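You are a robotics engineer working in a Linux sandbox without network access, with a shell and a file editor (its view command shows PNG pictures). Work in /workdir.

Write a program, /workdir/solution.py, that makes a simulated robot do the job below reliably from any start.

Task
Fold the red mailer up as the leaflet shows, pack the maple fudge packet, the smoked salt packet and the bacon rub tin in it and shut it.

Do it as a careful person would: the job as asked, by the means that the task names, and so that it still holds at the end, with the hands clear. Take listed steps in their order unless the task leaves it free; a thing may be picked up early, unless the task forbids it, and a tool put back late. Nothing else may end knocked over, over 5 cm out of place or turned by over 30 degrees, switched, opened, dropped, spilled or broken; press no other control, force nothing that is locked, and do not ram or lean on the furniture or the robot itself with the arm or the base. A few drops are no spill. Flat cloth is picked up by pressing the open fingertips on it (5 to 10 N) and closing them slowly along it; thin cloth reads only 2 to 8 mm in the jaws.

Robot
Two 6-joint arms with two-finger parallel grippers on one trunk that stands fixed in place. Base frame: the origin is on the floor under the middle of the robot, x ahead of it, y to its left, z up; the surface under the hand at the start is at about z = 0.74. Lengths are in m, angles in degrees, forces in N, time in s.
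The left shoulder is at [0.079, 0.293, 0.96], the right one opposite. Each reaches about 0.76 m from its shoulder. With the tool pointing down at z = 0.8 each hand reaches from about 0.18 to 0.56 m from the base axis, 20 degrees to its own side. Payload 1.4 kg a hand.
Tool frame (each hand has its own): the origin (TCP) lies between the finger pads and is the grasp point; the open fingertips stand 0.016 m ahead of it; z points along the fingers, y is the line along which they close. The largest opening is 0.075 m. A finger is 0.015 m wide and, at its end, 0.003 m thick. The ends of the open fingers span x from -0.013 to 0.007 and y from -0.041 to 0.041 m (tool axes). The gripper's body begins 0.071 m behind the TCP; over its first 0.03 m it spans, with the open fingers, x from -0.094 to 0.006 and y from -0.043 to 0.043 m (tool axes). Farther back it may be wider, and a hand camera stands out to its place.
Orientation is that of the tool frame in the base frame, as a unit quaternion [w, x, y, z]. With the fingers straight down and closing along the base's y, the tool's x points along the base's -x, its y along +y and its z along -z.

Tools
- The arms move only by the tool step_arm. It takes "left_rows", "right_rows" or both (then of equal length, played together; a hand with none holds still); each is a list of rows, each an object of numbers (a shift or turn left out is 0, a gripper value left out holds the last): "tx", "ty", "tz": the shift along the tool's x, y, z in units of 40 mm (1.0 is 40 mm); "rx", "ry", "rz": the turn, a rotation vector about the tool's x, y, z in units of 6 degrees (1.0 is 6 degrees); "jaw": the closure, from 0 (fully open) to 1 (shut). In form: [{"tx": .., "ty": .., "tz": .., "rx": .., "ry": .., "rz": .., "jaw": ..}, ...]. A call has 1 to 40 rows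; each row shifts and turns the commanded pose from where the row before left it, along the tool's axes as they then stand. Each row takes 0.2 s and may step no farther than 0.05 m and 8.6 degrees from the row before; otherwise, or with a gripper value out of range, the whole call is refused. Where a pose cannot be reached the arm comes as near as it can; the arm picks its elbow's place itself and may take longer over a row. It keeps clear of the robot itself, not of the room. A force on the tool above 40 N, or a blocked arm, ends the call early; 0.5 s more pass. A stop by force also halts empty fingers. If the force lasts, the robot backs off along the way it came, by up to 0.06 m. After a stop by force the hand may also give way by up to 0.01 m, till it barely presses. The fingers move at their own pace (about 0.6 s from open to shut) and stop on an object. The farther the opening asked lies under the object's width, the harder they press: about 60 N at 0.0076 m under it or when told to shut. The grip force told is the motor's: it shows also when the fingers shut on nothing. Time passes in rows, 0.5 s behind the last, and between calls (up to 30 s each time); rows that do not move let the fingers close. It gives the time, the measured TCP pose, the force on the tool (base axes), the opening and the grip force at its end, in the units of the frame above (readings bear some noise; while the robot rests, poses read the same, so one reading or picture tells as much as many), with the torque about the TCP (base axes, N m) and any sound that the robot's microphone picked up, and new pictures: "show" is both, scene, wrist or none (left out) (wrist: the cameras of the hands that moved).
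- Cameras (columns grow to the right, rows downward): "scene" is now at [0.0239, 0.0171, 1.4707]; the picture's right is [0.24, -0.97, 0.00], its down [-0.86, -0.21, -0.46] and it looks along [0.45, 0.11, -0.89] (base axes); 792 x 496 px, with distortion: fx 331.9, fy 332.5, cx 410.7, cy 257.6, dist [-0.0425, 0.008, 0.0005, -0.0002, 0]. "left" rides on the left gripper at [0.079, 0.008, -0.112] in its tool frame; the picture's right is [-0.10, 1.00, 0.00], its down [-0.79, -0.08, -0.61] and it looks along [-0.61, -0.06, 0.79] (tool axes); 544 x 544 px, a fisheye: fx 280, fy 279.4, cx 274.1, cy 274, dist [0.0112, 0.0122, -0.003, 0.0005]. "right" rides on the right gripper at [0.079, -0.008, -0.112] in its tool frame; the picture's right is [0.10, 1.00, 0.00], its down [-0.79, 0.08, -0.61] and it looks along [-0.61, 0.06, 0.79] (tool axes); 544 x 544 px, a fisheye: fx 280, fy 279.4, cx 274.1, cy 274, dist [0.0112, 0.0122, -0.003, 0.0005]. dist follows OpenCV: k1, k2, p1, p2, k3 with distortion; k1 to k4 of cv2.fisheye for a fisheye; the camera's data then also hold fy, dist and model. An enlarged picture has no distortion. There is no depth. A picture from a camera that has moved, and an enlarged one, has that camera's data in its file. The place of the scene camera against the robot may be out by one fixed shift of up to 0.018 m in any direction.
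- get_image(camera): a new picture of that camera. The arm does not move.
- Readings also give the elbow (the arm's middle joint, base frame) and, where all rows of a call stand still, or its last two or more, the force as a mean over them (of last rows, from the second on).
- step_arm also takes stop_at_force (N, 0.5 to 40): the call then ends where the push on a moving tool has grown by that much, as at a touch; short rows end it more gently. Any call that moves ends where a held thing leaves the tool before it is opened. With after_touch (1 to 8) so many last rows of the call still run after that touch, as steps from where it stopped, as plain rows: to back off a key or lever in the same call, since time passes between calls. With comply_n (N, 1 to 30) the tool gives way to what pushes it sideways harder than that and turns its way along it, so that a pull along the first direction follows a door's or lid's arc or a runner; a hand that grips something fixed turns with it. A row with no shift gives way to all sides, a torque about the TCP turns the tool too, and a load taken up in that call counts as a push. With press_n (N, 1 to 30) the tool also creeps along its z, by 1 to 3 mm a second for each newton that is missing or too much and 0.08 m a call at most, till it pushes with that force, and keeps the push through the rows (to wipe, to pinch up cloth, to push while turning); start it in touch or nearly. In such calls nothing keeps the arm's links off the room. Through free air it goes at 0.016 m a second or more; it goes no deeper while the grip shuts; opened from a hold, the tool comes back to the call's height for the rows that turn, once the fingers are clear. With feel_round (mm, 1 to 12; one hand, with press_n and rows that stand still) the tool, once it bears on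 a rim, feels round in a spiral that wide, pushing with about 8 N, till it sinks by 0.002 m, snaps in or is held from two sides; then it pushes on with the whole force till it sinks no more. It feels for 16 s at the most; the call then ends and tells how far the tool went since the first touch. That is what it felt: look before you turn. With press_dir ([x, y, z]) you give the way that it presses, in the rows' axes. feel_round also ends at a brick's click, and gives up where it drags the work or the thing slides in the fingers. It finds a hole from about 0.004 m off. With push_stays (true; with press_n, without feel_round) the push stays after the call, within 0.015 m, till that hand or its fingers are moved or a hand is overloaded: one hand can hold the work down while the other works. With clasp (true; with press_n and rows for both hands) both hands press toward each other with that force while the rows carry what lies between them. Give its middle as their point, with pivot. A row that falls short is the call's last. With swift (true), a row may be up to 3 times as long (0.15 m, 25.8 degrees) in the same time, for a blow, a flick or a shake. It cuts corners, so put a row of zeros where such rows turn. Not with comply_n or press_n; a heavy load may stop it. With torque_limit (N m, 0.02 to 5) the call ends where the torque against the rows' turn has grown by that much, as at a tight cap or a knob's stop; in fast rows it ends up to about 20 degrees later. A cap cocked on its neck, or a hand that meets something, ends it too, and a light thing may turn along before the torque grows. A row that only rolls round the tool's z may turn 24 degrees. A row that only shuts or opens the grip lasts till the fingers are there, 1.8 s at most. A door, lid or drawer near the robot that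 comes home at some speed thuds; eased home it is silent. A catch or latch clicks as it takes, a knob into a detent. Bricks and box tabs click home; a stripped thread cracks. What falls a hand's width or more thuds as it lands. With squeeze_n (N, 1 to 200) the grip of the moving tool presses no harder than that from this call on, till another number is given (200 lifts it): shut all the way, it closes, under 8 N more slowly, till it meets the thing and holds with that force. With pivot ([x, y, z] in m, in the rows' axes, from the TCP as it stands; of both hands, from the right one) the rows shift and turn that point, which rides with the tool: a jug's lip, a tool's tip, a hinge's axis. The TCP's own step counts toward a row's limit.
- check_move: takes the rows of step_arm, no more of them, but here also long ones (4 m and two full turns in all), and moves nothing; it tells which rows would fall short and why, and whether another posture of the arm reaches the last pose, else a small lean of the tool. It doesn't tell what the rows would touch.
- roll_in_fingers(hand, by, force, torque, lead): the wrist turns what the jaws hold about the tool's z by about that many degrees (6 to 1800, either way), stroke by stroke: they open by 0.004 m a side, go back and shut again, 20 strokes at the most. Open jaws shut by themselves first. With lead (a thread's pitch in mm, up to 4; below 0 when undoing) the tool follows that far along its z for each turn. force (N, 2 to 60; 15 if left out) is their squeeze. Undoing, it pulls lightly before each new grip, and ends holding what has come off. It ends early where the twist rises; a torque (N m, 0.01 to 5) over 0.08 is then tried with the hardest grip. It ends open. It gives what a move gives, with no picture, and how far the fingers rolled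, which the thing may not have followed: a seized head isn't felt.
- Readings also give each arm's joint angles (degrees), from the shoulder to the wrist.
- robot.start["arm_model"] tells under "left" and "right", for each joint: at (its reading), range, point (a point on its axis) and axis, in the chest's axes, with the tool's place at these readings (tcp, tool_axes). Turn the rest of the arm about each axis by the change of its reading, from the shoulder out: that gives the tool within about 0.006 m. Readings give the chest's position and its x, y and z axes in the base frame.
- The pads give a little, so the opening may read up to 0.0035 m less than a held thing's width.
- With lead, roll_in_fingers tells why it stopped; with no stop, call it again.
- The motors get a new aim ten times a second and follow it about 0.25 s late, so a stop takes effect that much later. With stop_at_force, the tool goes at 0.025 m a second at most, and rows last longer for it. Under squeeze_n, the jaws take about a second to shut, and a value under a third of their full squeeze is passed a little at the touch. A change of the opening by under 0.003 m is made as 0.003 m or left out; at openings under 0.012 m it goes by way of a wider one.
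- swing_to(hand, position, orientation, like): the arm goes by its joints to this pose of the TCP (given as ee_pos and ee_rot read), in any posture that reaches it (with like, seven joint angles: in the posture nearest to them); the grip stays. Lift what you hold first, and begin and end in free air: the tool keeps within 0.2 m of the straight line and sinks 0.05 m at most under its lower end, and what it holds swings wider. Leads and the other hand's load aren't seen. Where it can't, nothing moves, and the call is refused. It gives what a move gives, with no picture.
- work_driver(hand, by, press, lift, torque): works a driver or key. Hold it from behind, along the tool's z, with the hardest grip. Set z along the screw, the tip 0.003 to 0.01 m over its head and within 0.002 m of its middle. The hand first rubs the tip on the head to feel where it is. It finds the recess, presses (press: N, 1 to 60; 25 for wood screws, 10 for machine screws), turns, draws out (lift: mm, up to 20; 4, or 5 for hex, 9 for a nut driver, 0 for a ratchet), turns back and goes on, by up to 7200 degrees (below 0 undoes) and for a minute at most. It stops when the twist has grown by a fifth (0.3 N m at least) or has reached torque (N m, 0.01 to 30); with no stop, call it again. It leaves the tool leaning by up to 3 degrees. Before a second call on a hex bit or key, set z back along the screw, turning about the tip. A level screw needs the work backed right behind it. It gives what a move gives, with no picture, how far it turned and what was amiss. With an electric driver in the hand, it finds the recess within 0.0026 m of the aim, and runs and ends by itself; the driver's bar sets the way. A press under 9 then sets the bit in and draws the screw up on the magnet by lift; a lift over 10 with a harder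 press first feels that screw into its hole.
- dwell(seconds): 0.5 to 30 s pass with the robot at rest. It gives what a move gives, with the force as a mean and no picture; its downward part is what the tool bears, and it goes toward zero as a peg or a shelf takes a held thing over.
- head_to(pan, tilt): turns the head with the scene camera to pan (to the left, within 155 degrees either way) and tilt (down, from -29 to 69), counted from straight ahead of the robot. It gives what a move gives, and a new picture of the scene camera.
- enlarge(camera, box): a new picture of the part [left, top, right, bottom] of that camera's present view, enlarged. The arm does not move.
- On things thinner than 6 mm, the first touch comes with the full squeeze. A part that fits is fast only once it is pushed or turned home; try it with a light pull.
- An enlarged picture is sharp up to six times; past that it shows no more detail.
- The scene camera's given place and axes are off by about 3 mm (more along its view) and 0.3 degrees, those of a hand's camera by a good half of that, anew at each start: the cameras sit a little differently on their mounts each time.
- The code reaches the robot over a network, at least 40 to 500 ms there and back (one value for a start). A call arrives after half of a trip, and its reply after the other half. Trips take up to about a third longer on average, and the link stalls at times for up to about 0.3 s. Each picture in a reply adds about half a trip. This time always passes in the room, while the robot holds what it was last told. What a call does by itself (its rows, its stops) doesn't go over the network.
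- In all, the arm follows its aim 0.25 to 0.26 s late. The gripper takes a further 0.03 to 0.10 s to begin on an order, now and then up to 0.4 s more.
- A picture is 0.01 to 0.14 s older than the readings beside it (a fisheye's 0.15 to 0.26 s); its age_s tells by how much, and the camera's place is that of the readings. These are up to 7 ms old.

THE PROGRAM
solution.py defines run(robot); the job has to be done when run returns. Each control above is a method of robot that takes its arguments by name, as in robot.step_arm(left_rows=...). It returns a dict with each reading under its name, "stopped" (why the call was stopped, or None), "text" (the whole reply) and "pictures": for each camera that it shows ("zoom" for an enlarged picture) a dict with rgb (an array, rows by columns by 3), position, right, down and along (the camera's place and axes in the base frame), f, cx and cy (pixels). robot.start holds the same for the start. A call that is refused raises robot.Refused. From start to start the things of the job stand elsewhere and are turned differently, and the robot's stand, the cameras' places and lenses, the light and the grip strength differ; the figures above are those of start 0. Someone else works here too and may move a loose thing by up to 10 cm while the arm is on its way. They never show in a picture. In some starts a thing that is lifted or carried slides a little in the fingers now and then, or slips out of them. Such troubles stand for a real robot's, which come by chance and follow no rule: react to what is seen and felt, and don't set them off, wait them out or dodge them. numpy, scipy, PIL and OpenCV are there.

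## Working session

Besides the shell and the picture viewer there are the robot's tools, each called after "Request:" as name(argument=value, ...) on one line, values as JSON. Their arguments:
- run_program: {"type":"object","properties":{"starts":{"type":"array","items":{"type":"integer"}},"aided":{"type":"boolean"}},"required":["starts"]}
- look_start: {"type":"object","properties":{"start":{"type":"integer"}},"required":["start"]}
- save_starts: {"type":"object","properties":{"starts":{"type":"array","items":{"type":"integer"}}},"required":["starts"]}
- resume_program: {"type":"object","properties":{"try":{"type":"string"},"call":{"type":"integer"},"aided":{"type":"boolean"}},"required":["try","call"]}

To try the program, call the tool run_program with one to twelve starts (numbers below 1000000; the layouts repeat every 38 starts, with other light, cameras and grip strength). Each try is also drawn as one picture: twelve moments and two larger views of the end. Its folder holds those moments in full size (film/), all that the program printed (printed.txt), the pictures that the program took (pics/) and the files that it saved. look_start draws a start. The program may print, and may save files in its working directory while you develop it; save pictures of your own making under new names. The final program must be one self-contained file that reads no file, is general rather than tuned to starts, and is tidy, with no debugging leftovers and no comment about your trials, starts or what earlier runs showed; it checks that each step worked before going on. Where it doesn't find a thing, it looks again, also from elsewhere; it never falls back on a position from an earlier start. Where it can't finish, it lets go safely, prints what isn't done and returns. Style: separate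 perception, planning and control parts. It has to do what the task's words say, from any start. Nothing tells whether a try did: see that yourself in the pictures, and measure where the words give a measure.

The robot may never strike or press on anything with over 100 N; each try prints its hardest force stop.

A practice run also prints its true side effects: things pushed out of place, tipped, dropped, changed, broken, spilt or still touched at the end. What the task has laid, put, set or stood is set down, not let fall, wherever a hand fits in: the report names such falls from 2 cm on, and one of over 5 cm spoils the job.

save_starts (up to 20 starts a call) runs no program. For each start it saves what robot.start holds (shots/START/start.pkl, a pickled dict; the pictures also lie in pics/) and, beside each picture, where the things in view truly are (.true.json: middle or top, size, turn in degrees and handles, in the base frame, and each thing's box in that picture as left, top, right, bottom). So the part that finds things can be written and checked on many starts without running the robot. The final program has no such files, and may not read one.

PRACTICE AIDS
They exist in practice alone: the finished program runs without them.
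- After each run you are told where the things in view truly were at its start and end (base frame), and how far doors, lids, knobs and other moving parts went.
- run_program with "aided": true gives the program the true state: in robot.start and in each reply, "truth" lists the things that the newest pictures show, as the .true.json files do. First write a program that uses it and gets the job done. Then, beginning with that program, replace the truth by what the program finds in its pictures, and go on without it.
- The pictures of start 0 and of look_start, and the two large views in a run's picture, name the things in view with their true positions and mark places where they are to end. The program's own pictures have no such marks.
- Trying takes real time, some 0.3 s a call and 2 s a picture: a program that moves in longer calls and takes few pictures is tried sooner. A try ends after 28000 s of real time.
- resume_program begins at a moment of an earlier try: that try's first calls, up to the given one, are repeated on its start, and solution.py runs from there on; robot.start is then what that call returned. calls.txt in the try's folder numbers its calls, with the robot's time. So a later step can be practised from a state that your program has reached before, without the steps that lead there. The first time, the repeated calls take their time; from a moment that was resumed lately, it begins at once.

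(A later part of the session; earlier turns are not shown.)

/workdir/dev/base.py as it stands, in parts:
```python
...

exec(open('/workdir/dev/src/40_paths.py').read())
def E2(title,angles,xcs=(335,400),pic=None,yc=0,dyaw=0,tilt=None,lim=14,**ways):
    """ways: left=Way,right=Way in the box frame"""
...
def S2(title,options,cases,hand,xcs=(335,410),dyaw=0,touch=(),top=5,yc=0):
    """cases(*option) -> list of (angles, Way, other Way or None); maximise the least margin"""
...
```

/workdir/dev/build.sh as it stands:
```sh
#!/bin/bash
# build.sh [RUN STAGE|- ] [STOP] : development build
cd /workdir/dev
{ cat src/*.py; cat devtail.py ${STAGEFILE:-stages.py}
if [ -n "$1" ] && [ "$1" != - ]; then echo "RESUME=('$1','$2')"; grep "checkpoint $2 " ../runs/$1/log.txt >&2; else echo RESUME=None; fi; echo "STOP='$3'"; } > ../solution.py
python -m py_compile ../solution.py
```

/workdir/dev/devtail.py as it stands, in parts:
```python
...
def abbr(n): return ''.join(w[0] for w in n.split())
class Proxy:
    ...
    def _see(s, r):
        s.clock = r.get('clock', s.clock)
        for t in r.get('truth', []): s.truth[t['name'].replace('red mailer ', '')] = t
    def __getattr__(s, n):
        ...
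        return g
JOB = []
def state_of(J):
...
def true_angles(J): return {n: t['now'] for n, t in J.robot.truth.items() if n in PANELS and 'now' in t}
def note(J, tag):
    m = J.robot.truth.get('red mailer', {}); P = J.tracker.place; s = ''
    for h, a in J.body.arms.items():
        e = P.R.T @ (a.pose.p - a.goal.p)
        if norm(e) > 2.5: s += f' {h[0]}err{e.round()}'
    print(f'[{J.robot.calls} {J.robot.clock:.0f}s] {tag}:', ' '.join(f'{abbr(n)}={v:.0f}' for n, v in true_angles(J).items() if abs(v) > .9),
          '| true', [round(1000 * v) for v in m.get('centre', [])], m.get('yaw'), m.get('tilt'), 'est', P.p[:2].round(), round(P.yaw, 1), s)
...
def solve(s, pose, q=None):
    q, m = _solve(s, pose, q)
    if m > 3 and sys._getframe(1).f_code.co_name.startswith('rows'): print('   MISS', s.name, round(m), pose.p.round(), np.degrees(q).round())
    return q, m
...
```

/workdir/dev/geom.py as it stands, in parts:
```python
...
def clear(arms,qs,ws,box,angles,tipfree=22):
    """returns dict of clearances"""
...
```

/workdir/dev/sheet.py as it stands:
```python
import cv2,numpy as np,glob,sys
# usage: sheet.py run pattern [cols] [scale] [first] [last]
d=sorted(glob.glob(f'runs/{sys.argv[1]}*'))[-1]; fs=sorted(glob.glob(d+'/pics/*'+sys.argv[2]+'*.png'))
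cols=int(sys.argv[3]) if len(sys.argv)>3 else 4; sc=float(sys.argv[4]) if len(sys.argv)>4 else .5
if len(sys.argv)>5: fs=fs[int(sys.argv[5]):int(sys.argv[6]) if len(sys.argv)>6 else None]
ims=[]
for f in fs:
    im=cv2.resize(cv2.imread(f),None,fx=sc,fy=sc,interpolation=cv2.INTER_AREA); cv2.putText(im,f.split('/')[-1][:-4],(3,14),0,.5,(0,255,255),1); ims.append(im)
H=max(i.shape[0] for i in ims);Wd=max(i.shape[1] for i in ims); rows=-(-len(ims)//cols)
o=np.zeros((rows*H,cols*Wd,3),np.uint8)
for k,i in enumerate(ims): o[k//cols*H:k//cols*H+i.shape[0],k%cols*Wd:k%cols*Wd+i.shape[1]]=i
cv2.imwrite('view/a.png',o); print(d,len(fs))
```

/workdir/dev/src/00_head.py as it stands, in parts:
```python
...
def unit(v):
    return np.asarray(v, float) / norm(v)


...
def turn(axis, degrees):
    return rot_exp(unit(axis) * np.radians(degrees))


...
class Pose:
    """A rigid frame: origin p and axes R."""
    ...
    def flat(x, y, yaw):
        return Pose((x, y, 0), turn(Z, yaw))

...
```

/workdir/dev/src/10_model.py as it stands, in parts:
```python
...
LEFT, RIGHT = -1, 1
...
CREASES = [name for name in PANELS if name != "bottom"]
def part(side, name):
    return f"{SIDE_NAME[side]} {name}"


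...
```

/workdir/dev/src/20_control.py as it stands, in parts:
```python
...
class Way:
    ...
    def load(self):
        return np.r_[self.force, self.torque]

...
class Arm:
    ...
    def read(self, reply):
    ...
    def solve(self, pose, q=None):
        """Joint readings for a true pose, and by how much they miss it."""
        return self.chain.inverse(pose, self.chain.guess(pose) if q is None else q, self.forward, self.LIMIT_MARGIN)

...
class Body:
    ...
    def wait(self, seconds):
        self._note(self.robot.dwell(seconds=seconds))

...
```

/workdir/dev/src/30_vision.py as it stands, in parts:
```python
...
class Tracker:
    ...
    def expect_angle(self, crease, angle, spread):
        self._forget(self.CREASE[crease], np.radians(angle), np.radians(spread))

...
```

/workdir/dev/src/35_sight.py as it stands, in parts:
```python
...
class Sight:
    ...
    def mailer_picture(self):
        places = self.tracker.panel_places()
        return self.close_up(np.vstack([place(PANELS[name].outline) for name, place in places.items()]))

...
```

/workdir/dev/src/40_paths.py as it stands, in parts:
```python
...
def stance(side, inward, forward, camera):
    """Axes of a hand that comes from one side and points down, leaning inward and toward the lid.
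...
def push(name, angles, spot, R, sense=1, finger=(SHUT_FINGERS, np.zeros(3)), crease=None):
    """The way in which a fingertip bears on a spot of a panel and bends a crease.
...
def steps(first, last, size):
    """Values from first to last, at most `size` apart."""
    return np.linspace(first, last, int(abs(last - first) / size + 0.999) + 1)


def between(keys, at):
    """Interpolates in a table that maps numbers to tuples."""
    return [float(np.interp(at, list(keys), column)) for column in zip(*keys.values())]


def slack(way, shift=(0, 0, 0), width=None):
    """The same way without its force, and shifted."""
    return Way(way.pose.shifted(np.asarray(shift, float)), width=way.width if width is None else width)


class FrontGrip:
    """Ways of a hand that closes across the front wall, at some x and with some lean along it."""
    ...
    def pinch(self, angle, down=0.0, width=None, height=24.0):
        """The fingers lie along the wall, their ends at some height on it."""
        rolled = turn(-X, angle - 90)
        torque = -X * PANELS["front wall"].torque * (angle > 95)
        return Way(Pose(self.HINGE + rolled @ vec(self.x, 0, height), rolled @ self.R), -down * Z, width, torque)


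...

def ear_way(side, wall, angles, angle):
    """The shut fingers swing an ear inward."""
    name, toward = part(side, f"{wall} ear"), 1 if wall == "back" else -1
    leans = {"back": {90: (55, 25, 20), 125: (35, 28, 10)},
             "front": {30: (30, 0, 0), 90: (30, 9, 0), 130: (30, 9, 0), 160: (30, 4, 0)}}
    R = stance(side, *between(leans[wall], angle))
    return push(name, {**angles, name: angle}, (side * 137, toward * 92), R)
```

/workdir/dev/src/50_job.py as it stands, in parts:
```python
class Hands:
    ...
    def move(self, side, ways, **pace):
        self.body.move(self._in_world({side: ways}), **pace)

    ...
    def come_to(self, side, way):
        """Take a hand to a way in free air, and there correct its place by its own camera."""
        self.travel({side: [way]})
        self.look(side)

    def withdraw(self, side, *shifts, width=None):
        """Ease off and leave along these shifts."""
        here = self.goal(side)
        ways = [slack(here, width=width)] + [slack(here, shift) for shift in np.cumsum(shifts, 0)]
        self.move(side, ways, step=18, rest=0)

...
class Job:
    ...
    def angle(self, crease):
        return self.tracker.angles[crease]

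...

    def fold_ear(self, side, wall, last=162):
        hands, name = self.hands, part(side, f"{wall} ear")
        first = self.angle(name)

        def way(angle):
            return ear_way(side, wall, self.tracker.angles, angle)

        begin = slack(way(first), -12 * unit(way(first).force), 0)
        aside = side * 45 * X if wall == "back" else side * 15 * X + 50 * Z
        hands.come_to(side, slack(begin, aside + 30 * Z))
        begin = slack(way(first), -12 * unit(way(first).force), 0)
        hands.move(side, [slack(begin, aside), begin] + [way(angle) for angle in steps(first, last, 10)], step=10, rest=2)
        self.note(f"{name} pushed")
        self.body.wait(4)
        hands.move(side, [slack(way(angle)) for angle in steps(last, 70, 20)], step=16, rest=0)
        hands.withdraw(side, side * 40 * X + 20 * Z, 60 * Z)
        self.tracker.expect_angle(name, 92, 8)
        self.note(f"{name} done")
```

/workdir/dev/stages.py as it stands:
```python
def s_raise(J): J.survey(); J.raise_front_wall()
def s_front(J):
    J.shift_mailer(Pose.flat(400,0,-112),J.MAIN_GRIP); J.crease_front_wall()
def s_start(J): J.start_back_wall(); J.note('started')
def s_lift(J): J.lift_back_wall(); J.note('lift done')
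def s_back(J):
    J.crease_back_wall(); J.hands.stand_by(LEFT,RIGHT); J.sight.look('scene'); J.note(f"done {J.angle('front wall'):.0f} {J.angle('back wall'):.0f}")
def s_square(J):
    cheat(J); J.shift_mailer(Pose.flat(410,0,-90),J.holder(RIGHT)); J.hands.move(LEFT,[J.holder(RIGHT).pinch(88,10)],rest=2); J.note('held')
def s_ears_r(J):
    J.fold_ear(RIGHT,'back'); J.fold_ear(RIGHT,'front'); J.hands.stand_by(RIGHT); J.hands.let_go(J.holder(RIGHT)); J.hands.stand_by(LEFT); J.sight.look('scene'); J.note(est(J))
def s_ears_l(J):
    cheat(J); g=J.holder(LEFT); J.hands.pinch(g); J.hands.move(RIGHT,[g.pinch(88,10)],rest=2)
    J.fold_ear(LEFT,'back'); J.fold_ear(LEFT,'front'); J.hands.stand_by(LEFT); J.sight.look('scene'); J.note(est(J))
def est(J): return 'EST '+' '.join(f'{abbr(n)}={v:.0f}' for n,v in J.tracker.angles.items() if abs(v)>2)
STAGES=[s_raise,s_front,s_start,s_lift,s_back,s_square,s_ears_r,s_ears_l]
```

```bash
cd /workdir; cat $(ls -d runs/* | tail -1)/log.txt | tail -40
```

```text
   MISS left 123 [655.  -7.  40.] [  29.   85.   10.   67.   72. -116.]
   MISS left 122 [648.  -4.  40.] [  29.   85.   10.   69.   73. -116.]
   MISS left 121 [642.   1.  40.] [  29.   84.   10.   71.   74. -116.]
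   MISS left 120 [637.   6.  40.] [  29.   84.   10.   72.   75. -116.]
   MISS left 121 [632.  13.  39.] [  30.   84.   10.   74.   78. -116.]
   MISS left 122 [629.  21.  39.] [  30.   84.   10.   76.   80. -116.]
   MISS left 123 [628.  29.  38.] [  30.   84.   10.   77.   82. -116.]
[120 314s] left front ear pushed: rfe=101 lfe=-5 fw=88 rbe=42 lbe=90 bw=6 rlw=11 l=4 llw=-1 | true [394, 0, 741] -91.0 0 est [560.  12.] 159.0  lerr[  5. -16. -10.] rerr[ 1.  0. -5.]
   MISS left 11 [586.  33.  33.] [  30.   85.    7.   79.   82. -116.]
   MISS left 21 [589.  32.  34.] [  30.   85.    7.   80.   82. -116.]
   MISS left 30 [592.  32.  34.] [  30.   85.    7.   81.   83. -116.]
   MISS left 39 [595.  32.  35.] [  30.   85.    7.   81.   83. -116.]
   MISS left 47 [599.  31.  35.] [  30.   85.    7.   81.   83. -116.]
   MISS left 56 [602.  31.  35.] [  30.   85.    7.   81.   83. -116.]
   MISS left 64 [605.  31.  36.] [  30.   85.    7.   81.   83. -116.]
   MISS left 73 [608.  31.  36.] [  30.   85.    7.   81.   83. -116.]
   MISS left 81 [612.  30.  36.] [  31.   85.    7.   80.   83. -116.]
   MISS left 90 [615.  30.  37.] [  31.   85.    7.   80.   83. -116.]
   MISS left 98 [618.  30.  37.] [  31.   85.    7.   80.   83. -116.]
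   MISS left 107 [621.  29.  37.] [  31.   85.    7.   80.   83. -116.]
   MISS left 115 [624.  29.  38.] [  30.   85.    7.   80.   83. -116.]
   MISS left 124 [628.  29.  38.] [  30.   85.    7.   79.   83. -116.]
   MISS left 122 [632.  14.  39.] [  30.   85.    7.   77.   79. -116.]
   MISS left 122 [641.   2.  40.] [  29.   86.    7.   73.   75. -116.]
   MISS left 124 [652.  -6.  40.] [  29.   86.    7.   70.   73. -116.]
   MISS left 127 [664.  -9.  40.] [  29.   86.    7.   68.   72. -116.]
   MISS left 133 [678.  -9.  40.] [  28.   87.    7.   66.   73. -116.]
   MISS left 10 [635.  -4.  41.] [  28.   75.   30.   53.   73. -116.]
   MISS left 18 [647.  -9.  47.] [  28.   75.   30.   52.   73. -116.]
   MISS left 25 [660. -13.  54.] [  28.   75.   30.   51.   73. -116.]
   MISS left 26 [660. -13.  69.] [  28.   73.   30.   52.   73. -116.]
   MISS left 27 [660. -13.  84.] [  28.   72.   30.   53.   73. -116.]
   MISS left 28 [660. -13.  99.] [  28.   70.   30.   54.   73. -116.]
   MISS left 30 [660. -13. 114.] [  28.   69.   30.   55.   73. -116.]
[123 326s] left front ear done: rfe=101 lfe=-5 fw=88 rbe=42 lbe=90 bw=12 rlw=11 l=4 llw=-1 | true [394, 0, 741] -91.0 0 est [560.  12.] 159.0  lerr[  9.  -0. -25.] rerr[ 1.  0. -5.]
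   fit 125 scene 0.06
   fit 126 scene 0.09
[126 330s] EST fw=86 bw=76 l=6 lfe=92 lbe=92 rfe=101 rbe=42 rlw=11: rfe=101 lfe=-5 fw=88 rbe=42 lbe=90 bw=12 rlw=11 l=4 llw=-1 | true [394, 0, 741] -91.0 0 est [532.  32.] 165.0  rerr[ 1.  0. -5.]
=== checkpoint s_ears_l call 126
[126 330s] end: rfe=101 lfe=-5 fw=88 rbe=42 lbe=90 bw=12 rlw=11 l=4 llw=-1 | true [394, 0, 741] -91.0 0 est [532.  32.] 165.0  rerr[ 1.  0. -5.]
```

```bash
cd /workdir; grep -v MISS runs/033_start17/log.txt | cut -c1-220| head -30
```

```text
[86 215s] carried -1 -50 3: rfe=-5 lfe=-5 fw=90 bw=79 rlw=8 l=8 tf=1 | true [397, -2, 742] -92.0 1 est [410.   0.] -90.0  rerr[-3. -3. -0.]
[87 217s] held: rfe=-5 lfe=-5 fw=88 bw=79 rlw=8 l=8 tf=1 | true [397, -1, 742] -92.0 0 est [410.   0.] -90.0  lerr[-0. -2. -3.] rerr[-3. -3. -0.]
=== checkpoint s_square call 87
[90 228s] right back ear pushed: rfe=-5 lfe=-5 fw=88 rbe=46 bw=76 rlw=11 l=6 tf=1 | true [397, -1, 742] -91.0 0 est [411.   3.] -91.0  lerr[-0. -2. -3.] rerr[-9. 17. 13.]
[93 237s] right back ear done: rfe=-5 lfe=-5 fw=88 rbe=42 bw=76 rlw=11 l=6 tf=1 | true [397, -1, 742] -91.0 0 est [411.   3.] -91.0  lerr[-1. -2. -3.] rerr[-1.  7.  7.]
[96 246s] right front ear pushed: rfe=172 lfe=-5 fw=88 rbe=42 bw=76 rlw=11 l=6 tf=1 | true [398, 0, 742] -91.0 0 est [412.   2.] -90.9  lerr[-1. -2. -3.] rerr[-0. -2. -1.]
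[99 255s] right front ear done: rfe=101 lfe=-5 fw=88 rbe=42 bw=76 rlw=11 l=6 tf=1 | true [397, 0, 741] -91.0 0 est [412.   2.] -90.9  lerr[-1. -2. -3.] rerr[-2.  5.  5.]
[104 264s] EST fw=85 bw=77 l=4 lfe=-5 llw=-2 rfe=102 rbe=92 rlw=8: rfe=101 lfe=-5 fw=86 rbe=42 bw=76 rlw=11 l=6 | true [397, 0, 741] -91.0 0 est [411.  -0.] -91.1  lerr[ 0. -2.  0.] rerr[1. 1. 4.]
=== checkpoint s_ears_r call 104
   fit 106 right 0.55
[112 286s] left back ear pushed: rfe=101 lfe=-5 fw=88 rbe=42 lbe=155 bw=54 rlw=11 l=6 llw=-1 | true [393, 1, 741] -91.0 0 est [409.   2.] -89.5  lerr[ 6. 12. 11.] rerr[-0. -1. -5.]
[115 295s] left back ear done: rfe=101 lfe=-5 fw=88 rbe=42 lbe=90 bw=54 rlw=11 l=6 llw=-1 | true [393, 1, 741] -91.0 0 est [409.   2.] -89.5  lerr[0. 3. 0.] rerr[-0. -1. -5.]
   fit 117 left 0.43
   fit 118 scene 0.15
[120 314s] left front ear pushed: rfe=101 lfe=-5 fw=88 rbe=42 lbe=90 bw=6 rlw=11 l=4 llw=-1 | true [394, 0, 741] -91.0 0 est [560.  12.] 159.0  lerr[  5. -16. -10.] rerr[ 1.  0. -5.]
[123 326s] left front ear done: rfe=101 lfe=-5 fw=88 rbe=42 lbe=90 bw=12 rlw=11 l=4 llw=-1 | true [394, 0, 741] -91.0 0 est [560.  12.] 159.0  lerr[  9.  -0. -25.] rerr[ 1.  0. -5.]
   fit 125 scene 0.06
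   fit 126 scene 0.09
[126 330s] EST fw=86 bw=76 l=6 lfe=92 lbe=92 rfe=101 rbe=42 rlw=11: rfe=101 lfe=-5 fw=88 rbe=42 lbe=90 bw=12 rlw=11 l=4 llw=-1 | true [394, 0, 741] -91.0 0 est [532.  32.] 165.0  rerr[ 1.  0. -5.]
=== checkpoint s_ears_l call 126
[126 330s] end: rfe=101 lfe=-5 fw=88 rbe=42 lbe=90 bw=12 rlw=11 l=4 llw=-1 | true [394, 0, 741] -91.0 0 est [532.  32.] 165.0  rerr[ 1.  0. -5.]
```

View /workdir/runs/033_start17/film.png

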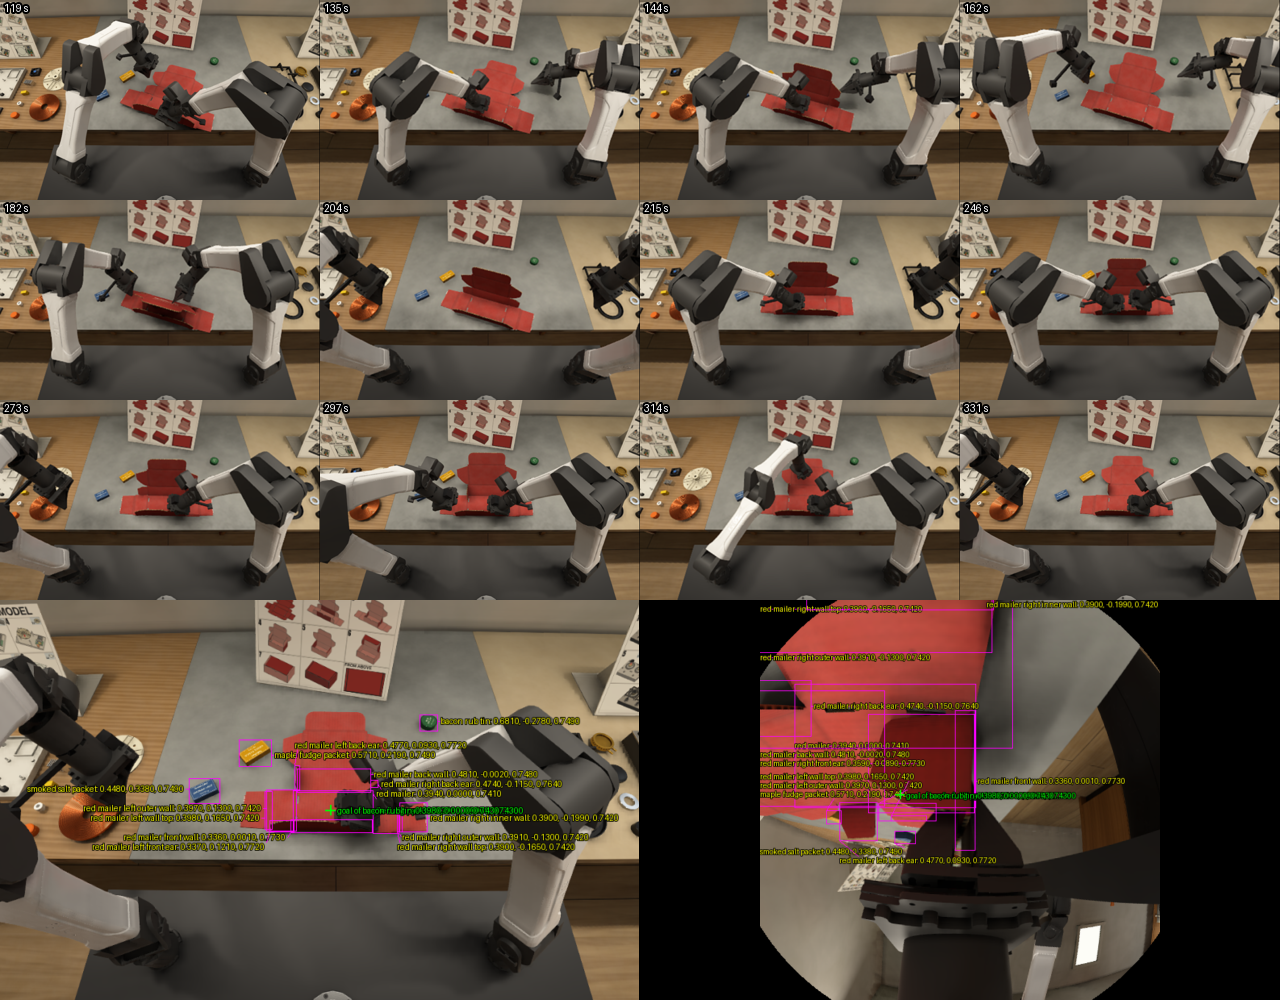

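```bash
cd /workdir/dev; cat > k6.py <<'E'
exec(open('/workdir/dev/base.py').read())
A={'front wall':86,'back wall':77,'lid':6,'right lid wing':10}
def sb(side): return Pose((290, -side * 400, 210), turn(Z, -90) @ stance(side, 10, 0, -60))
def path(h,a,b,box,w,A=A):
    qa,qb=ARMS[h].solve(a)[0],ARMS[h].solve(b)[0];print(h,np.degrees(qa).round(),np.degrees(qb).round())
    for s in np.linspace(0,1,9):
        o=clear(ARMS,{h:qa+(qb-qa)*s},{h:w},box,A,tipfree=0);print('  ',s,' '.join(f'{k}={v:.0f}' for k,v in o.items() if v<22 and 'lim' not in k))
box=Pose.flat(411,0,-91)
path('right',sb(RIGHT),box@FrontGrip(RIGHT,50,32,RIGHT).pinch(90,height=95).pose,box,70)
w=ear_way(LEFT,'back',A,0);b=slack(w,-12*unit(w.force)-45*X+30*Z)
path('left',sb(LEFT),box@b.pose,box,0)
box=Pose.flat(387,0,-108);A['back wall']=83
path('left',sb(LEFT),box@FrontGrip(LEFT,-50,32,LEFT).pinch(90,height=95).pose,box,70)
E
OMP_NUM_THREADS=1 python k6.py; cd ..; cat runs/033_start17/calls.txt | sed -n 82,127p | tr '\n' ';'; ls runs/033_start17/pics; python dev/sheet.py 033 '' 4 .6
```

```text
right [-22.   5. 102.  76.  81. -53.] [ 33.  19. 115.  27.  64. -51.]
   0.0 
   0.125 
   0.25 
   0.375 
   0.5 
   0.625 
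   0.75 
   0.875 
   1.0 
left [-22.   5. 102.  76.  81. -53.] [  0.  36. 110.  10.  37. -84.]
   0.0 
   0.125 
   0.25 
   0.375 
   0.5 
   0.625 
   0.75 
   0.875 
   1.0 
left [-22.   5. 102.  76.  81. -53.] [ 30.  23. 109.  41.  59. -76.]
   0.0 
   0.125 
   0.25 
   0.375 
   0.5 
   0.625 
   0.75 
   0.875 
   1.0 
82 207.9 s step_arm;83 208.0 s get_image;84 210.6 s step_arm;85 212.8 s step_arm;86 215.4 s step_arm;87 216.8 s step_arm;88 220.0 s step_arm;89 220.1 s get_image;90 227.6 s step_arm;91 232.2 s dwell;92 234.9 s step_arm;93 237.1 s step_arm;94 239.1 s step_arm;95 239.2 s get_image;96 246.0 s step_arm;97 250.6 s dwell;98 252.4 s step_arm;99 254.6 s step_arm;100 257.4 s step_arm;101 259.4 s step_arm;102 261.2 s step_arm;103 264.4 s step_arm;104 264.5 s enlarge;105 268.2 s step_arm;106 268.3 s get_image;107 270.9 s step_arm;108 273.3 s step_arm;109 274.7 s step_arm;110 277.9 s step_arm;111 278.0 s get_image;112 285.5 s step_arm;113 290.1 s dwell;114 292.8 s step_arm;115 295.0 s step_arm;116 297.0 s step_arm;117 297.1 s get_image;118 297.4 s get_image;119 307.5 s step_arm;120 314.3 s step_arm;121 318.9 s dwell;122 323.6 s step_arm;123 326.1 s step_arm;124 330.3 s step_arm;125 330.4 s enlarge;126 330.8 s get_image;110_zoom.json
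110_zoom.png
112_left.json
112_left.png
119_right.json
119_right.png
126_right.json
126_right.png
137_zoom.json
137_zoom.png
139_right.json
139_right.png
145_left.json
145_left.png
152_left.json
152_left.png
153_scene.json
153_scene.png
161_zoom.json
161_zoom.png
162_scene.json
162_scene.png
runs/033_start17 11
```

View /workdir/view/a.png

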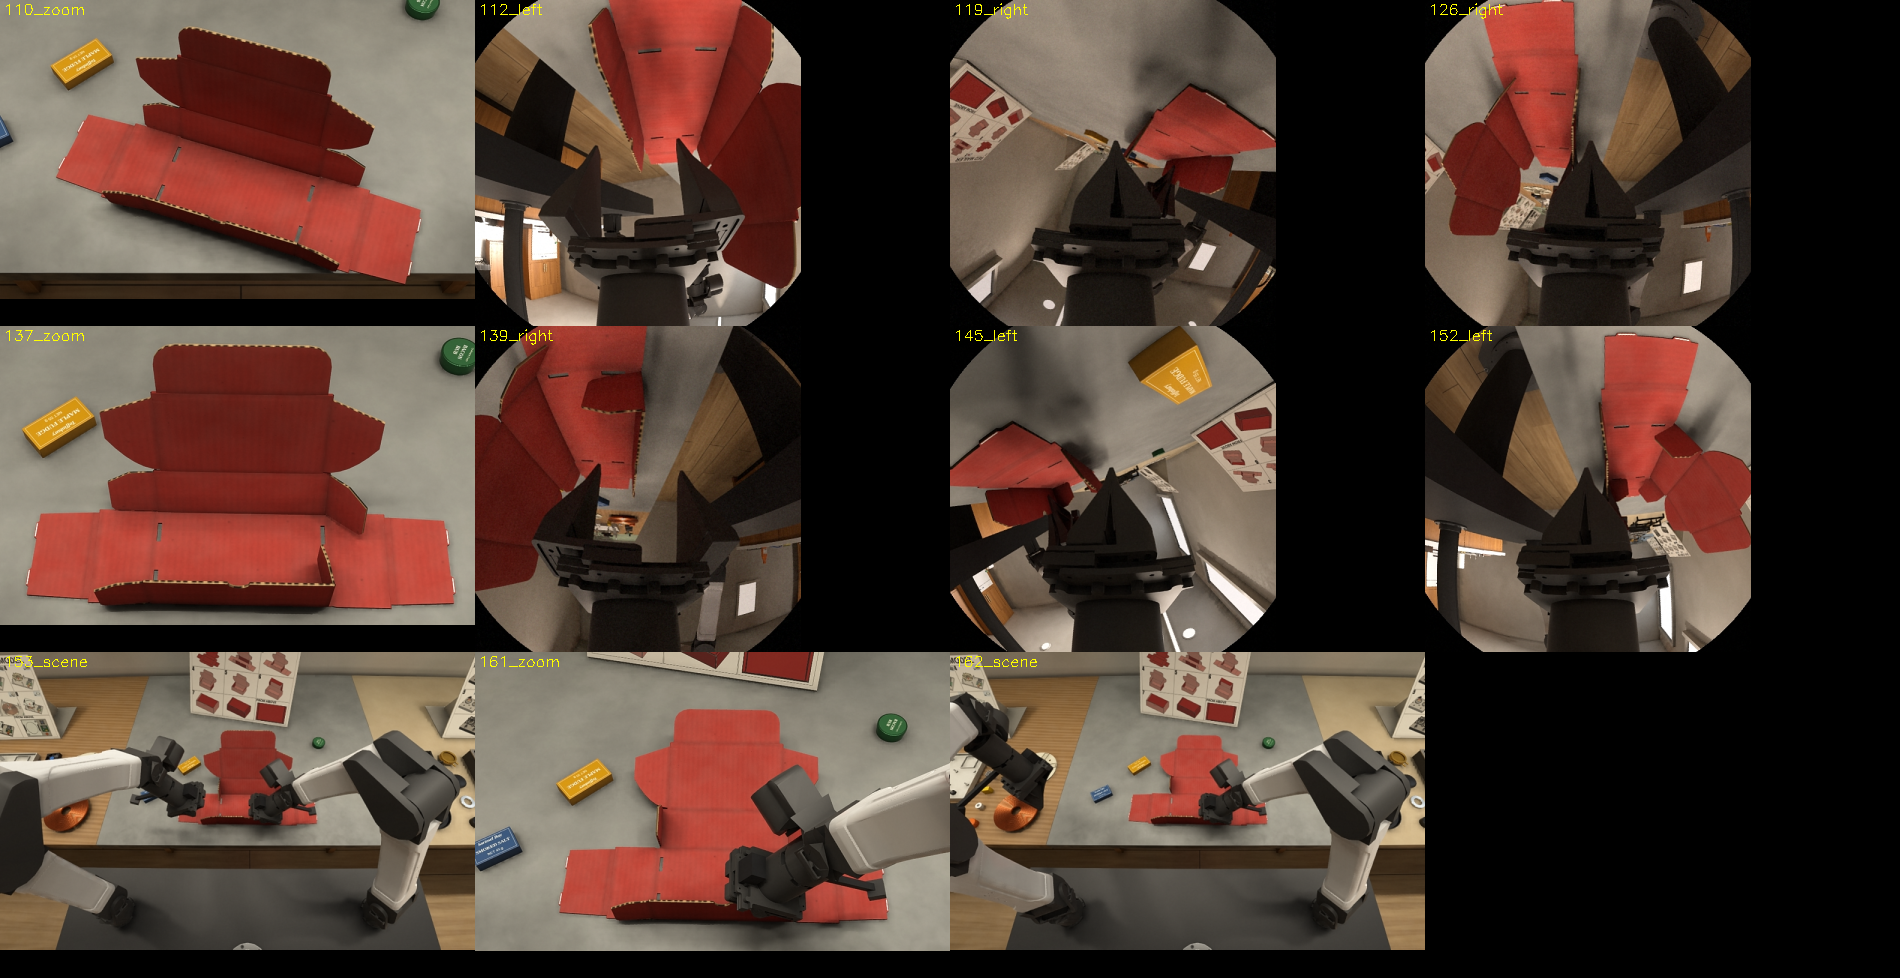

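```bash
cd /workdir; python - <<'E'
import pickle,glob,json
exec(open('/workdir/dev/base.py').read())
for f in sorted(glob.glob('runs/033_start17/p*.pkl')):
    o=pickle.load(open(f,'rb'));t=o['truth']
    print(f[-7:-4],o['camera'],{k:(t[k].get('now'),t[k]['centre']) for k in ('back wall','lid','right back ear','left back ear') if k in t}, np.degrees(o['state']['state'][3:6]))
print(t['back wall'])
E
sed -n 1,400p runs/033_start17/printed.txt | head -20; ls runs/033_start17/film
```

```text
083 left {'back wall': (82.6, [0.427, -0.018, 0.773]), 'lid': (8.6, [0.43, -0.019, 0.859]), 'right back ear': (-0.9, [0.39, -0.132, 0.771]), 'left back ear': (-0.9, [0.465, 0.095, 0.771])} [81.2 82.6  8.6]
089 right {'back wall': (79.2, [0.459, -0.003, 0.773]), 'lid': (8.1, [0.467, -0.003, 0.858]), 'right back ear': (-0.9, [0.456, -0.123, 0.771]), 'left back ear': (-0.9, [0.463, 0.117, 0.771])} [82.  83.4  9. ]
095 right {'back wall': (75.5, [0.461, -0.002, 0.772]), 'lid': (5.6, [0.477, -0.003, 0.857]), 'right back ear': (41.9, [0.442, -0.115, 0.775]), 'left back ear': (-0.9, [0.464, 0.118, 0.771])} [82.  83.3  9. ]
104 scene {'back wall': (75.5, [0.461, -0.001, 0.772]), 'lid': (5.7, [0.478, -0.002, 0.857]), 'right back ear': (41.9, [0.443, -0.114, 0.775]), 'left back ear': (-0.9, [0.464, 0.119, 0.771])} [83.6 77.9  3.7]
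106 right {'back wall': (75.5, [0.461, -0.001, 0.772]), 'lid': (5.7, [0.478, -0.002, 0.857]), 'right back ear': (41.9, [0.442, -0.115, 0.775]), 'left back ear': (-0.9, [0.464, 0.119, 0.771])} [84.8 75.5  5.7]
111 left {'back wall': (75.3, [0.458, 0.0, 0.772]), 'lid': (5.9, [0.474, 0.0, 0.857]), 'right back ear': (41.9, [0.439, -0.113, 0.775]), 'left back ear': (-0.9, [0.459, 0.12, 0.771])} [85.5 75.9  5.7]
117 left {'back wall': (61.3, [0.465, 0.0, 0.769]), 'lid': (5.6, [0.514, -0.001, 0.84]), 'right back ear': (41.9, [0.448, -0.113, 0.776]), 'left back ear': (90.1, [0.444, 0.095, 0.78])} [85.5 76.1  5.6]
118 scene {'back wall': (61.3, [0.465, 0.0, 0.769]), 'lid': (5.6, [0.514, -0.001, 0.84]), 'right back ear': (41.9, [0.448, -0.113, 0.776]), 'left back ear': (90.1, [0.444, 0.095, 0.78])} [85.5 76.1  5.6]
125 scene {'back wall': (11.9, [0.481, -0.002, 0.748]), 'lid': (4.1, [0.565, -0.004, 0.77]), 'right back ear': (41.9, [0.474, -0.115, 0.764]), 'left back ear': (90.0, [0.477, 0.093, 0.772])} [85.5 76.1  5.6]
126 scene {'back wall': (11.9, [0.481, -0.002, 0.748]), 'lid': (4.1, [0.565, -0.004, 0.77]), 'right back ear': (41.9, [0.474, -0.115, 0.764]), 'left back ear': (90.0, [0.477, 0.093, 0.772])} [85.5 76.1  5.6]
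{'name': 'red mailer back wall', 'centre': [0.481, -0.002, 0.748], 'moves': 'turns', 'axis': [-0.02, -1.0, 0.0], 'pivot': [0.45, -0.001, 0.741], 'now': 11.9, 'shut_open': [90.0, 0.0]}
00_119s.png
01_135s.png
02_144s.png
03_162s.png
04_182s.png
05_204s.png
06_215s.png
07_246s.png
08_273s.png
09_297s.png
10_314s.png
11_331s.png
```

```bash
cd /workdir/dev
cat > k7.py <<'E'
exec(open('/workdir/dev/base.py').read())
hold=FrontGrip(LEFT,-50,32,LEFT).pinch(88,10,2)
def mk(angs):
  def cases(lx,ly,cam):
    o=[]
    for a in angs:
      for bw in (77,87):
        A={'front wall':88,'back wall':bw,'lid':8,'right lid wing':8,'right back ear':a}
        o.append((A,push('right back ear',A,(135,56.5+14),stance(RIGHT,lx,ly,cam)),hold))
    return o
  return cases
import sys
for angs in eval(sys.argv[1]):
  S2(f'{angs}',[(25,35,45,55),(0,15,30),(-90,-60,-30,0,25)],mk(angs),'right',xcs=(380,420),touch=('rbe','bottom','row','rwt','table'),top=7)
E
(OMP_NUM_THREADS=1 python k7.py "[(0,),(45,),(90,)]" > /tmp/a.txt &  OMP_NUM_THREADS=1 python k7.py "[(125,),(160,)]" > /tmp/b.txt; wait); cat /tmp/a.txt /tmp/b.txt
```

```text
(0,) (55, 0, -60) 21 0r:rbe | (55, 15, -90) 21 1r:rbe | (45, 0, -90) 20 1r:rbe | (55, 0, -90) 20 1r:rbe | (45, 15, -90) 20 0r:rbe | (45, 30, -90) 18 0r:rlw | (55, 30, -90) 17 0r:riw
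(45,) (55, 15, -90) 26 1r:riw | (55, 0, -90) 25 0ease | (45, 0, -90) 18 0r:rlw | (55, 30, -90) 16 1ease | (45, 15, -90) 16 1r:rlw | (45, 30, -90) 11 1r:rlw | (55, 30, -60) 10 1r:rlw
(90,) (35, 15, 25) 12 1ease | (25, 15, 25) 10 1r:rlw | (45, 15, 25) 10 1ease | (55, 15, 25) 10 1ease | (25, 30, 0) 7 1ease | (35, 15, 0) 7 1r:rlw | (25, 15, 0) 5 1r:tf
(125,) (35, 15, 25) 7 1r:rlw | (45, 15, 25) 6 1r:rlw | (55, 15, 25) 6 1r:riw | (45, 30, 0) 6 1r:rfe | (25, 30, 0) 4 1r:rfe | (35, 30, 0) 3 1r:rfe | (55, 30, 25) 3 1ease
(160,) (35, 30, 25) 11 1ease | (45, 30, 25) 6 1r:rlw | (35, 30, 0) 6 1r:tf | (45, 30, 0) 5 1r:rlw | (25, 30, 0) 4 1arms | (25, 30, 25) 3 0arms | (55, 15, 25) -1 1r:rlw
```

```bash
cd /workdir/dev; cat > k8.py <<'E'
exec(open('/workdir/dev/base.py').read())
hold=FrontGrip(LEFT,-50,32,LEFT).pinch(88,10,2)
for keys in ({40:(50,10,-90),70:(52,22,-40),90:(45,25,0),125:(38,25,14),160:(35,30,20)},{0:(50,28,15),90:(45,25,10),125:(38,25,14),160:(35,30,20)}):
  for a in (0,25,40,55,70,80,90,110,125,145,160):
    for bw in (77,87):
        A={'front wall':88,'back wall':bw,'lid':8,'right lid wing':8,'right back ear':a,'right front ear':-5}
        E2(f'{a} {bw}',A,(405,),right=push('right back ear',A,(135,56.5+15),stance(RIGHT,*between(keys,a))),left=hold,lim=16)
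E
OMP_NUM_THREADS=1 python k8.py | sed 's/l:fw=-0 l:lfe=11//; s/l2[0-9]//'
```

```text
0 77:  [405] r30  r:rbe=0 
0 87:  [405] r30  r:rbe=0 
25 77:  [405] r30  r:rbe=0 
25 87:  [405] r30  r:rbe=2 
40 77:  [405] r30  r:rbe=3 
40 87:  [405] r30  r:rbe=4 
55 77:  [405] r30  r:rbe=4 r:rlw=3 
55 87:  [405] r30  r:rbe=5 r:rlw=-1 
70 77:  [405] r21  r:table=14 r:rbe=3 r:rlw=6 
70 87:  [405] r20  r:table=8 r:rbe=4 r:rlw=-1 
80 77:  [405] r17  r:rbe=1 r:rlw=13 
80 87:  [405] r16  r:rbe=2 r:rlw=-1 
90 77:  [405] r13  r:rbe=1 
90 87:  [405] r12  r:rbe=1 
110 77:  [405] r14  r:rbe=3 
110 87:  [405] r13  r:rfe=14 r:rbe=2 
125 77:  [405] r16  r:rbe=4 
125 87:  [405] r15  r:rfe=13 r:rbe=3 
145 77:  [405] r17  r:rbe=7 
145 87:  [405] r16  r:fw=13 r:rfe=14 r:rbe=5 r:rlw=15 
160 77:  [405] r18  r:rbe=8  arms=35
160 87:  [405] r17  r:fw=16 r:rbe=6 r:rlw=11  arms=35
0 77:  [405] r28  r:table=3 r:rbe=-0 r:rlw=-1 
0 87:  [405] r24  r:table=11 r:rbe=-1 r:rlw=-1 
25 77:  [405] r20  r:table=13 r:rbe=-0 r:row=14 r:rwt=16 r:rlw=8 
25 87:  [405] r18  r:table=15 r:rbe=-0 r:rlw=2 
40 77:  [405] r16  r:rbe=-0 
40 87:  [405] r15  r:rbe=-0 r:rlw=2 
55 77:  [405] r13  r:rbe=-0 
55 87:  [405] r12  r:rbe=-0 r:rlw=12 
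70 77:  [405] r12  r:rbe=0 
70 87:  [405] r11  r:rbe=-0 
80 77:  [405] r12  r:rbe=0 
80 87:  [405] r11  r:rbe=-0 
90 77:  [405] r12  r:rbe=1 
90 87:  [405] r11  r:rbe=1 
110 77:  [405] r13  r:rbe=3 
110 87:  [405] r12  r:rfe=14 r:rbe=2 
125 77:  [405] r16  r:rbe=4 
125 87:  [405] r15  r:rfe=13 r:rbe=3 
145 77:  [405] r17  r:rbe=7 
145 87:  [405] r16  r:fw=13 r:rfe=14 r:rbe=5 r:rlw=15 
160 77:  [405] r18  r:rbe=8  arms=35
160 87:  [405] r17  r:fw=16 r:rbe=6 r:rlw=11  arms=35
```

```bash
cd /workdir/dev; cat > k7.py <<'E'
exec(open('/workdir/dev/base.py').read())
hold=FrontGrip(LEFT,-50,32,LEFT).pinch(88,10,2)
def mk(angs):
  def cases(lx,ly,cam):
    o=[]
    for a in angs:
      for bw in (87,):
        A={'front wall':88,'back wall':bw,'lid':8,'right lid wing':8,'right back ear':a}
        o.append((A,push('right back ear',A,(135,56.5+17),stance(RIGHT,lx,ly,cam)),hold))
    return o
  return cases
import sys
for angs in eval(sys.argv[1]):
 for cam in (-90,-70,-50,-30,-10,10,30):
  S2(f'{angs} {cam}',[(35,42,50,58),(0,15,25,35),(cam,)],mk(angs),'right',xcs=(405,),touch=('rbe','bottom'),top=4)
E
(OMP_NUM_THREADS=1 python k7.py "[(0,),(30,)]" > /tmp/a.txt &  OMP_NUM_THREADS=1 python k7.py "[(60,),(85,)]" > /tmp/b.txt; wait); cat /tmp/a.txt /tmp/b.txt
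```

```text
(0,) -90 (50, 0, -90) 20 0r:rbe | (42, 0, -90) 20 0r:rbe | (50, 15, -90) 20 0r:rbe | (58, 0, -90) 19 0r:row
(0,) -70 (42, 0, -70) 21 0r:rbe | (50, 0, -70) 20 0r:rbe | (50, 15, -70) 20 0r:rbe | (50, 25, -70) 19 0r:rlw
(0,) -50 (50, 0, -50) 21 0r:rbe | (42, 0, -50) 15 0r:rlw | (50, 15, -50) 12 0r:rlw | (35, 0, -50) 7 0r:rlw
(0,) -30 (50, 0, -30) 7 0r:rlw | (42, 0, -30) 2 0r:rlw | (50, 15, -30) -1 0r:rlw | (35, 0, -30) -1 0r:rlw
(0,) -10 (50, 0, -10) 1 0r:rlw | (50, 35, -10) -1 0r:rlw | (42, 25, -10) -1 0r:rlw | (42, 0, -10) -1 0r:rlw
(0,) 10 (50, 0, 10) 0 0r:rlw | (42, 0, 10) -1 0r:rlw | (50, 35, 10) -1 0r:rlw | (42, 15, 10) -1 0r:rlw
(0,) 30 (50, 0, 30) 1 0r:rlw | (50, 15, 30) -1 0r:rlw | (50, 25, 30) -1 0r:rlw | (50, 35, 30) -1 0r:rlw
(30,) -90 (50, 0, -90) 23 0r:row | (50, 15, -90) 21 0r:row | (58, 0, -90) 20 0r:row | (50, 25, -90) 20 0r:row
(30,) -70 (50, 0, -70) 21 0r:row | (58, 0, -70) 18 0r:row | (50, 15, -70) 15 0r:rlw | (42, 0, -70) 12 0r:rlw
(30,) -50 (50, 35, -50) 7 0r:table | (50, 0, -50) 6 0r:rlw | (58, 0, -50) 3 0r:table | (50, 15, -50) 0 0r:rlw
(30,) -30 (50, 35, -30) 7 0r:table | (50, 25, -30) 2 0r:rlw | (50, 0, -30) -1 0r:rlw | (35, 0, -30) -1 0r:rlw
(30,) -10 (50, 35, -10) 6 0r:rlw | (50, 25, -10) 2 0r:rlw | (50, 15, -10) 0 0r:rlw | (42, 35, -10) -1 0r:rlw
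(30,) 10 (50, 35, 10) 6 0r:rlw | (50, 25, 10) 3 0r:rlw | (50, 15, 10) -0 0r:rlw | (42, 35, 10) -1 0r:rlw
(30,) 30 (35, 35, 30) 10 0r:rlw | (42, 35, 30) 10 0ease | (50, 35, 30) 10 0ease | (50, 25, 30) 9 0r:rlw
(60,) -90 (58, 0, -90) 21 0r:row | (58, 15, -90) 20 0r:row | (58, 25, -90) 19 0r:row | (50, 0, -90) 18 0r:rlw
(60,) -70 (58, 0, -70) 14 0r:rlw | (58, 15, -70) 6 0r:rlw | (50, 35, -70) 6 0r:rlw | (50, 0, -70) 4 0r:rlw
(60,) -50 (50, 35, -50) 7 0r:rlw | (42, 35, -50) -0 0r:rlw | (58, 0, -50) -1 0r:rlw | (50, 25, -50) -1 0r:rlw
(60,) -30 (50, 35, -30) 5 0r:rlw | (42, 35, -30) 1 0r:rlw | (35, 35, -30) -0 0r:rlw | (50, 25, -30) -1 0r:rlw
(60,) -10 (35, 35, -10) 8 0ease | (50, 35, -10) 7 0r:table | (42, 35, -10) 6 0r:rlw | (50, 25, -10) 0 0r:rlw
(60,) 10 (35, 25, 10) 12 0r:rlw | (42, 25, 10) 12 0r:rlw | (50, 25, 10) 10 0r:rlw | (35, 35, 10) 6 0ease
(60,) 30 (50, 15, 30) 16 0r:rlw | (42, 15, 30) 14 0r:rlw | (35, 25, 30) 10 0ease | (35, 15, 30) 10 0r:rlw
(85,) -90 (58, 0, -90) 14 0r:rlw | (58, 15, -90) 10 0r:rlw | (58, 25, -90) 8 0r:rlw | (58, 35, -90) 3 0r:rlw
(85,) -70 (50, 35, -70) 1 0r:rlw | (58, 0, -70) -1 0r:rlw | (42, 25, -70) -1 0r:rlw | (58, 15, -70) -1 0r:rlw
(85,) -50 (42, 35, -50) -0 0r:rlw | (50, 35, -50) -1 0r:rlw | (35, 35, -50) -1 0r:rlw | (42, 25, -50) -1 0r:rlw
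(85,) -30 (35, 35, -30) 4 0r:rlw | (42, 35, -30) 2 0r:rlw | (50, 35, -30) 1 0r:rlw | (50, 25, -30) -1 0r:rlw
(85,) -10 (35, 25, -10) 10 0r:rlw | (35, 35, -10) 7 0ease | (42, 35, -10) 6 0ease | (42, 25, -10) 6 0r:rlw
(85,) 10 (35, 25, 10) 12 0ease | (42, 25, 10) 11 0ease | (50, 25, 10) 11 0ease | (35, 15, 10) 9 0r:rlw
(85,) 30 (50, 15, 30) 15 0ease | (42, 15, 30) 14 0r:rlw | (35, 15, 30) 12 0r:rlw | (35, 25, 30) 8 0ease
```

```bash
cd /workdir/dev; python - <<'E'
import re
s=open('src/40_paths.py').read()
i=s.index('def ear_way')
s=s[:i]+'''# How a hand stands while it swings an ear. The lid's wing hangs over a back ear, so that this
# takes two strokes: one from behind the wing and one from in front of it.
EAR_STANCES = {
    "front": {30: (30, 0, 0), 90: (30, 9, 0), 130: (30, 9, 0), 160: (30, 4, 0)},
    "back, flat": {0: (56, 0, -90)},
    "back": {40: (42, 30, 30), 70: (42, 22, 22), 125: (38, 25, 15), 160: (35, 30, 20)},
}


def ear_way(side, wall, stances, angles, angle):
    """The shut fingers swing an ear inward. A back ear is pushed low down, to spare its wall."""
    name, y = part(side, f"{wall} ear"), -92 if wall == "front" else np.interp(angle, [100, 140], [75, 69])
    return push(name, {**angles, name: angle}, (side * 135, y), stance(side, *between(stances, angle)))


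'''
open('src/40_paths.py','w').write(s)
s=open('src/50_job.py').read()
i=s.index('    def fold_ear')
s=s[:i]+'''    def swing_ear(self, side, wall):
        hands, name = self.hands, part(side, f"{wall} ear")
        flat = wall == "back" and self.angle(name) < 40
        stances, last = EAR_STANCES["back, flat" if flat else wall], 102 if flat else 160

        def way(angle):
            return ear_way(side, wall, stances, self.tracker.angles, angle)

        def clear_of_ear(angle):
            return slack(way(angle), -12 * unit(way(angle).force), 0)

        aside = side * 45 * X if wall == "back" else side * 15 * X + 50 * Z
        hands.come_to(side, slack(clear_of_ear(self.angle(name)), aside + 30 * Z))
        first = self.angle(name)
        hands.move(side, [slack(clear_of_ear(first), aside), clear_of_ear(first)]
                   + [way(angle) for angle in steps(first, last, 10)], step=10, rest=2)
        self.note(f"{name} pushed from {first:.0f}")
        self.body.wait(3)
        rest = 0.56 * last
        hands.move(side, [slack(way(angle)) for angle in steps(last, rest - 15, 20)], step=16, rest=0)
        hands.withdraw(side, side * 45 * X + 10 * Z, side * 15 * X + 50 * Z)
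        self.tracker.expect_angle(name, rest, 8)
        self.note(f"{name} done")
'''
open('src/50_job.py','w').write(s)
s=open('stages.py').read()
s=s.replace("J.fold_ear(RIGHT,'back'); J.fold_ear(RIGHT,'front')","[J.swing_ear(RIGHT,w) for w in ('back','back','front')]").replace("J.fold_ear(LEFT,'back'); J.fold_ear(LEFT,'front')","[J.swing_ear(LEFT,w) for w in ('back','back','front')]")
open('stages.py','w').write(s)
s=open('devtail.py').read()
s=s.replace("        for t in r.get('truth', []): s.truth[t['name'].replace('red mailer ', '')] = t","        s.fresh = set()\n        for t in r.get('truth', []): s.truth[t['name'].replace('red mailer ', '')] = t; s.fresh.add(t['name'].replace('red mailer ', ''))")
s=s.replace("def note(J, tag):\n","def note(J, tag):\n    if J.robot.truth and J.sight.overview: J.sight.mailer_picture()\n")
s=s.replace("""f'{abbr(n)}={v:.0f}' for n, v in true_angles(J).items() if abs(v) > .9)""","""f'{abbr(n)}={v:.0f}' + '?' * (n not in J.robot.fresh) for n, v in sorted(true_angles(J).items(), key=lambda t: CREASES.index(t[0])) if abs(v) > 1.5)""")
s=s.replace("    if m > 3 and sys._getframe(1).f_code.co_name.startswith('rows'): print(","    if m > 3 and sys._getframe(1).f_code.co_name.startswith('rows') and MISSED.get(JOB[0].robot.calls, 0) + 10 < m + 9:\n        MISSED[JOB[0].robot.calls] = m + 10; print(")
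s=s.replace("JOB = []","JOB = []; MISSED = {}")
open('devtail.py','w').write(s)
E
./build.sh 033_start17 s_square s_ears_l
```

```text
=== checkpoint s_square call 87
```

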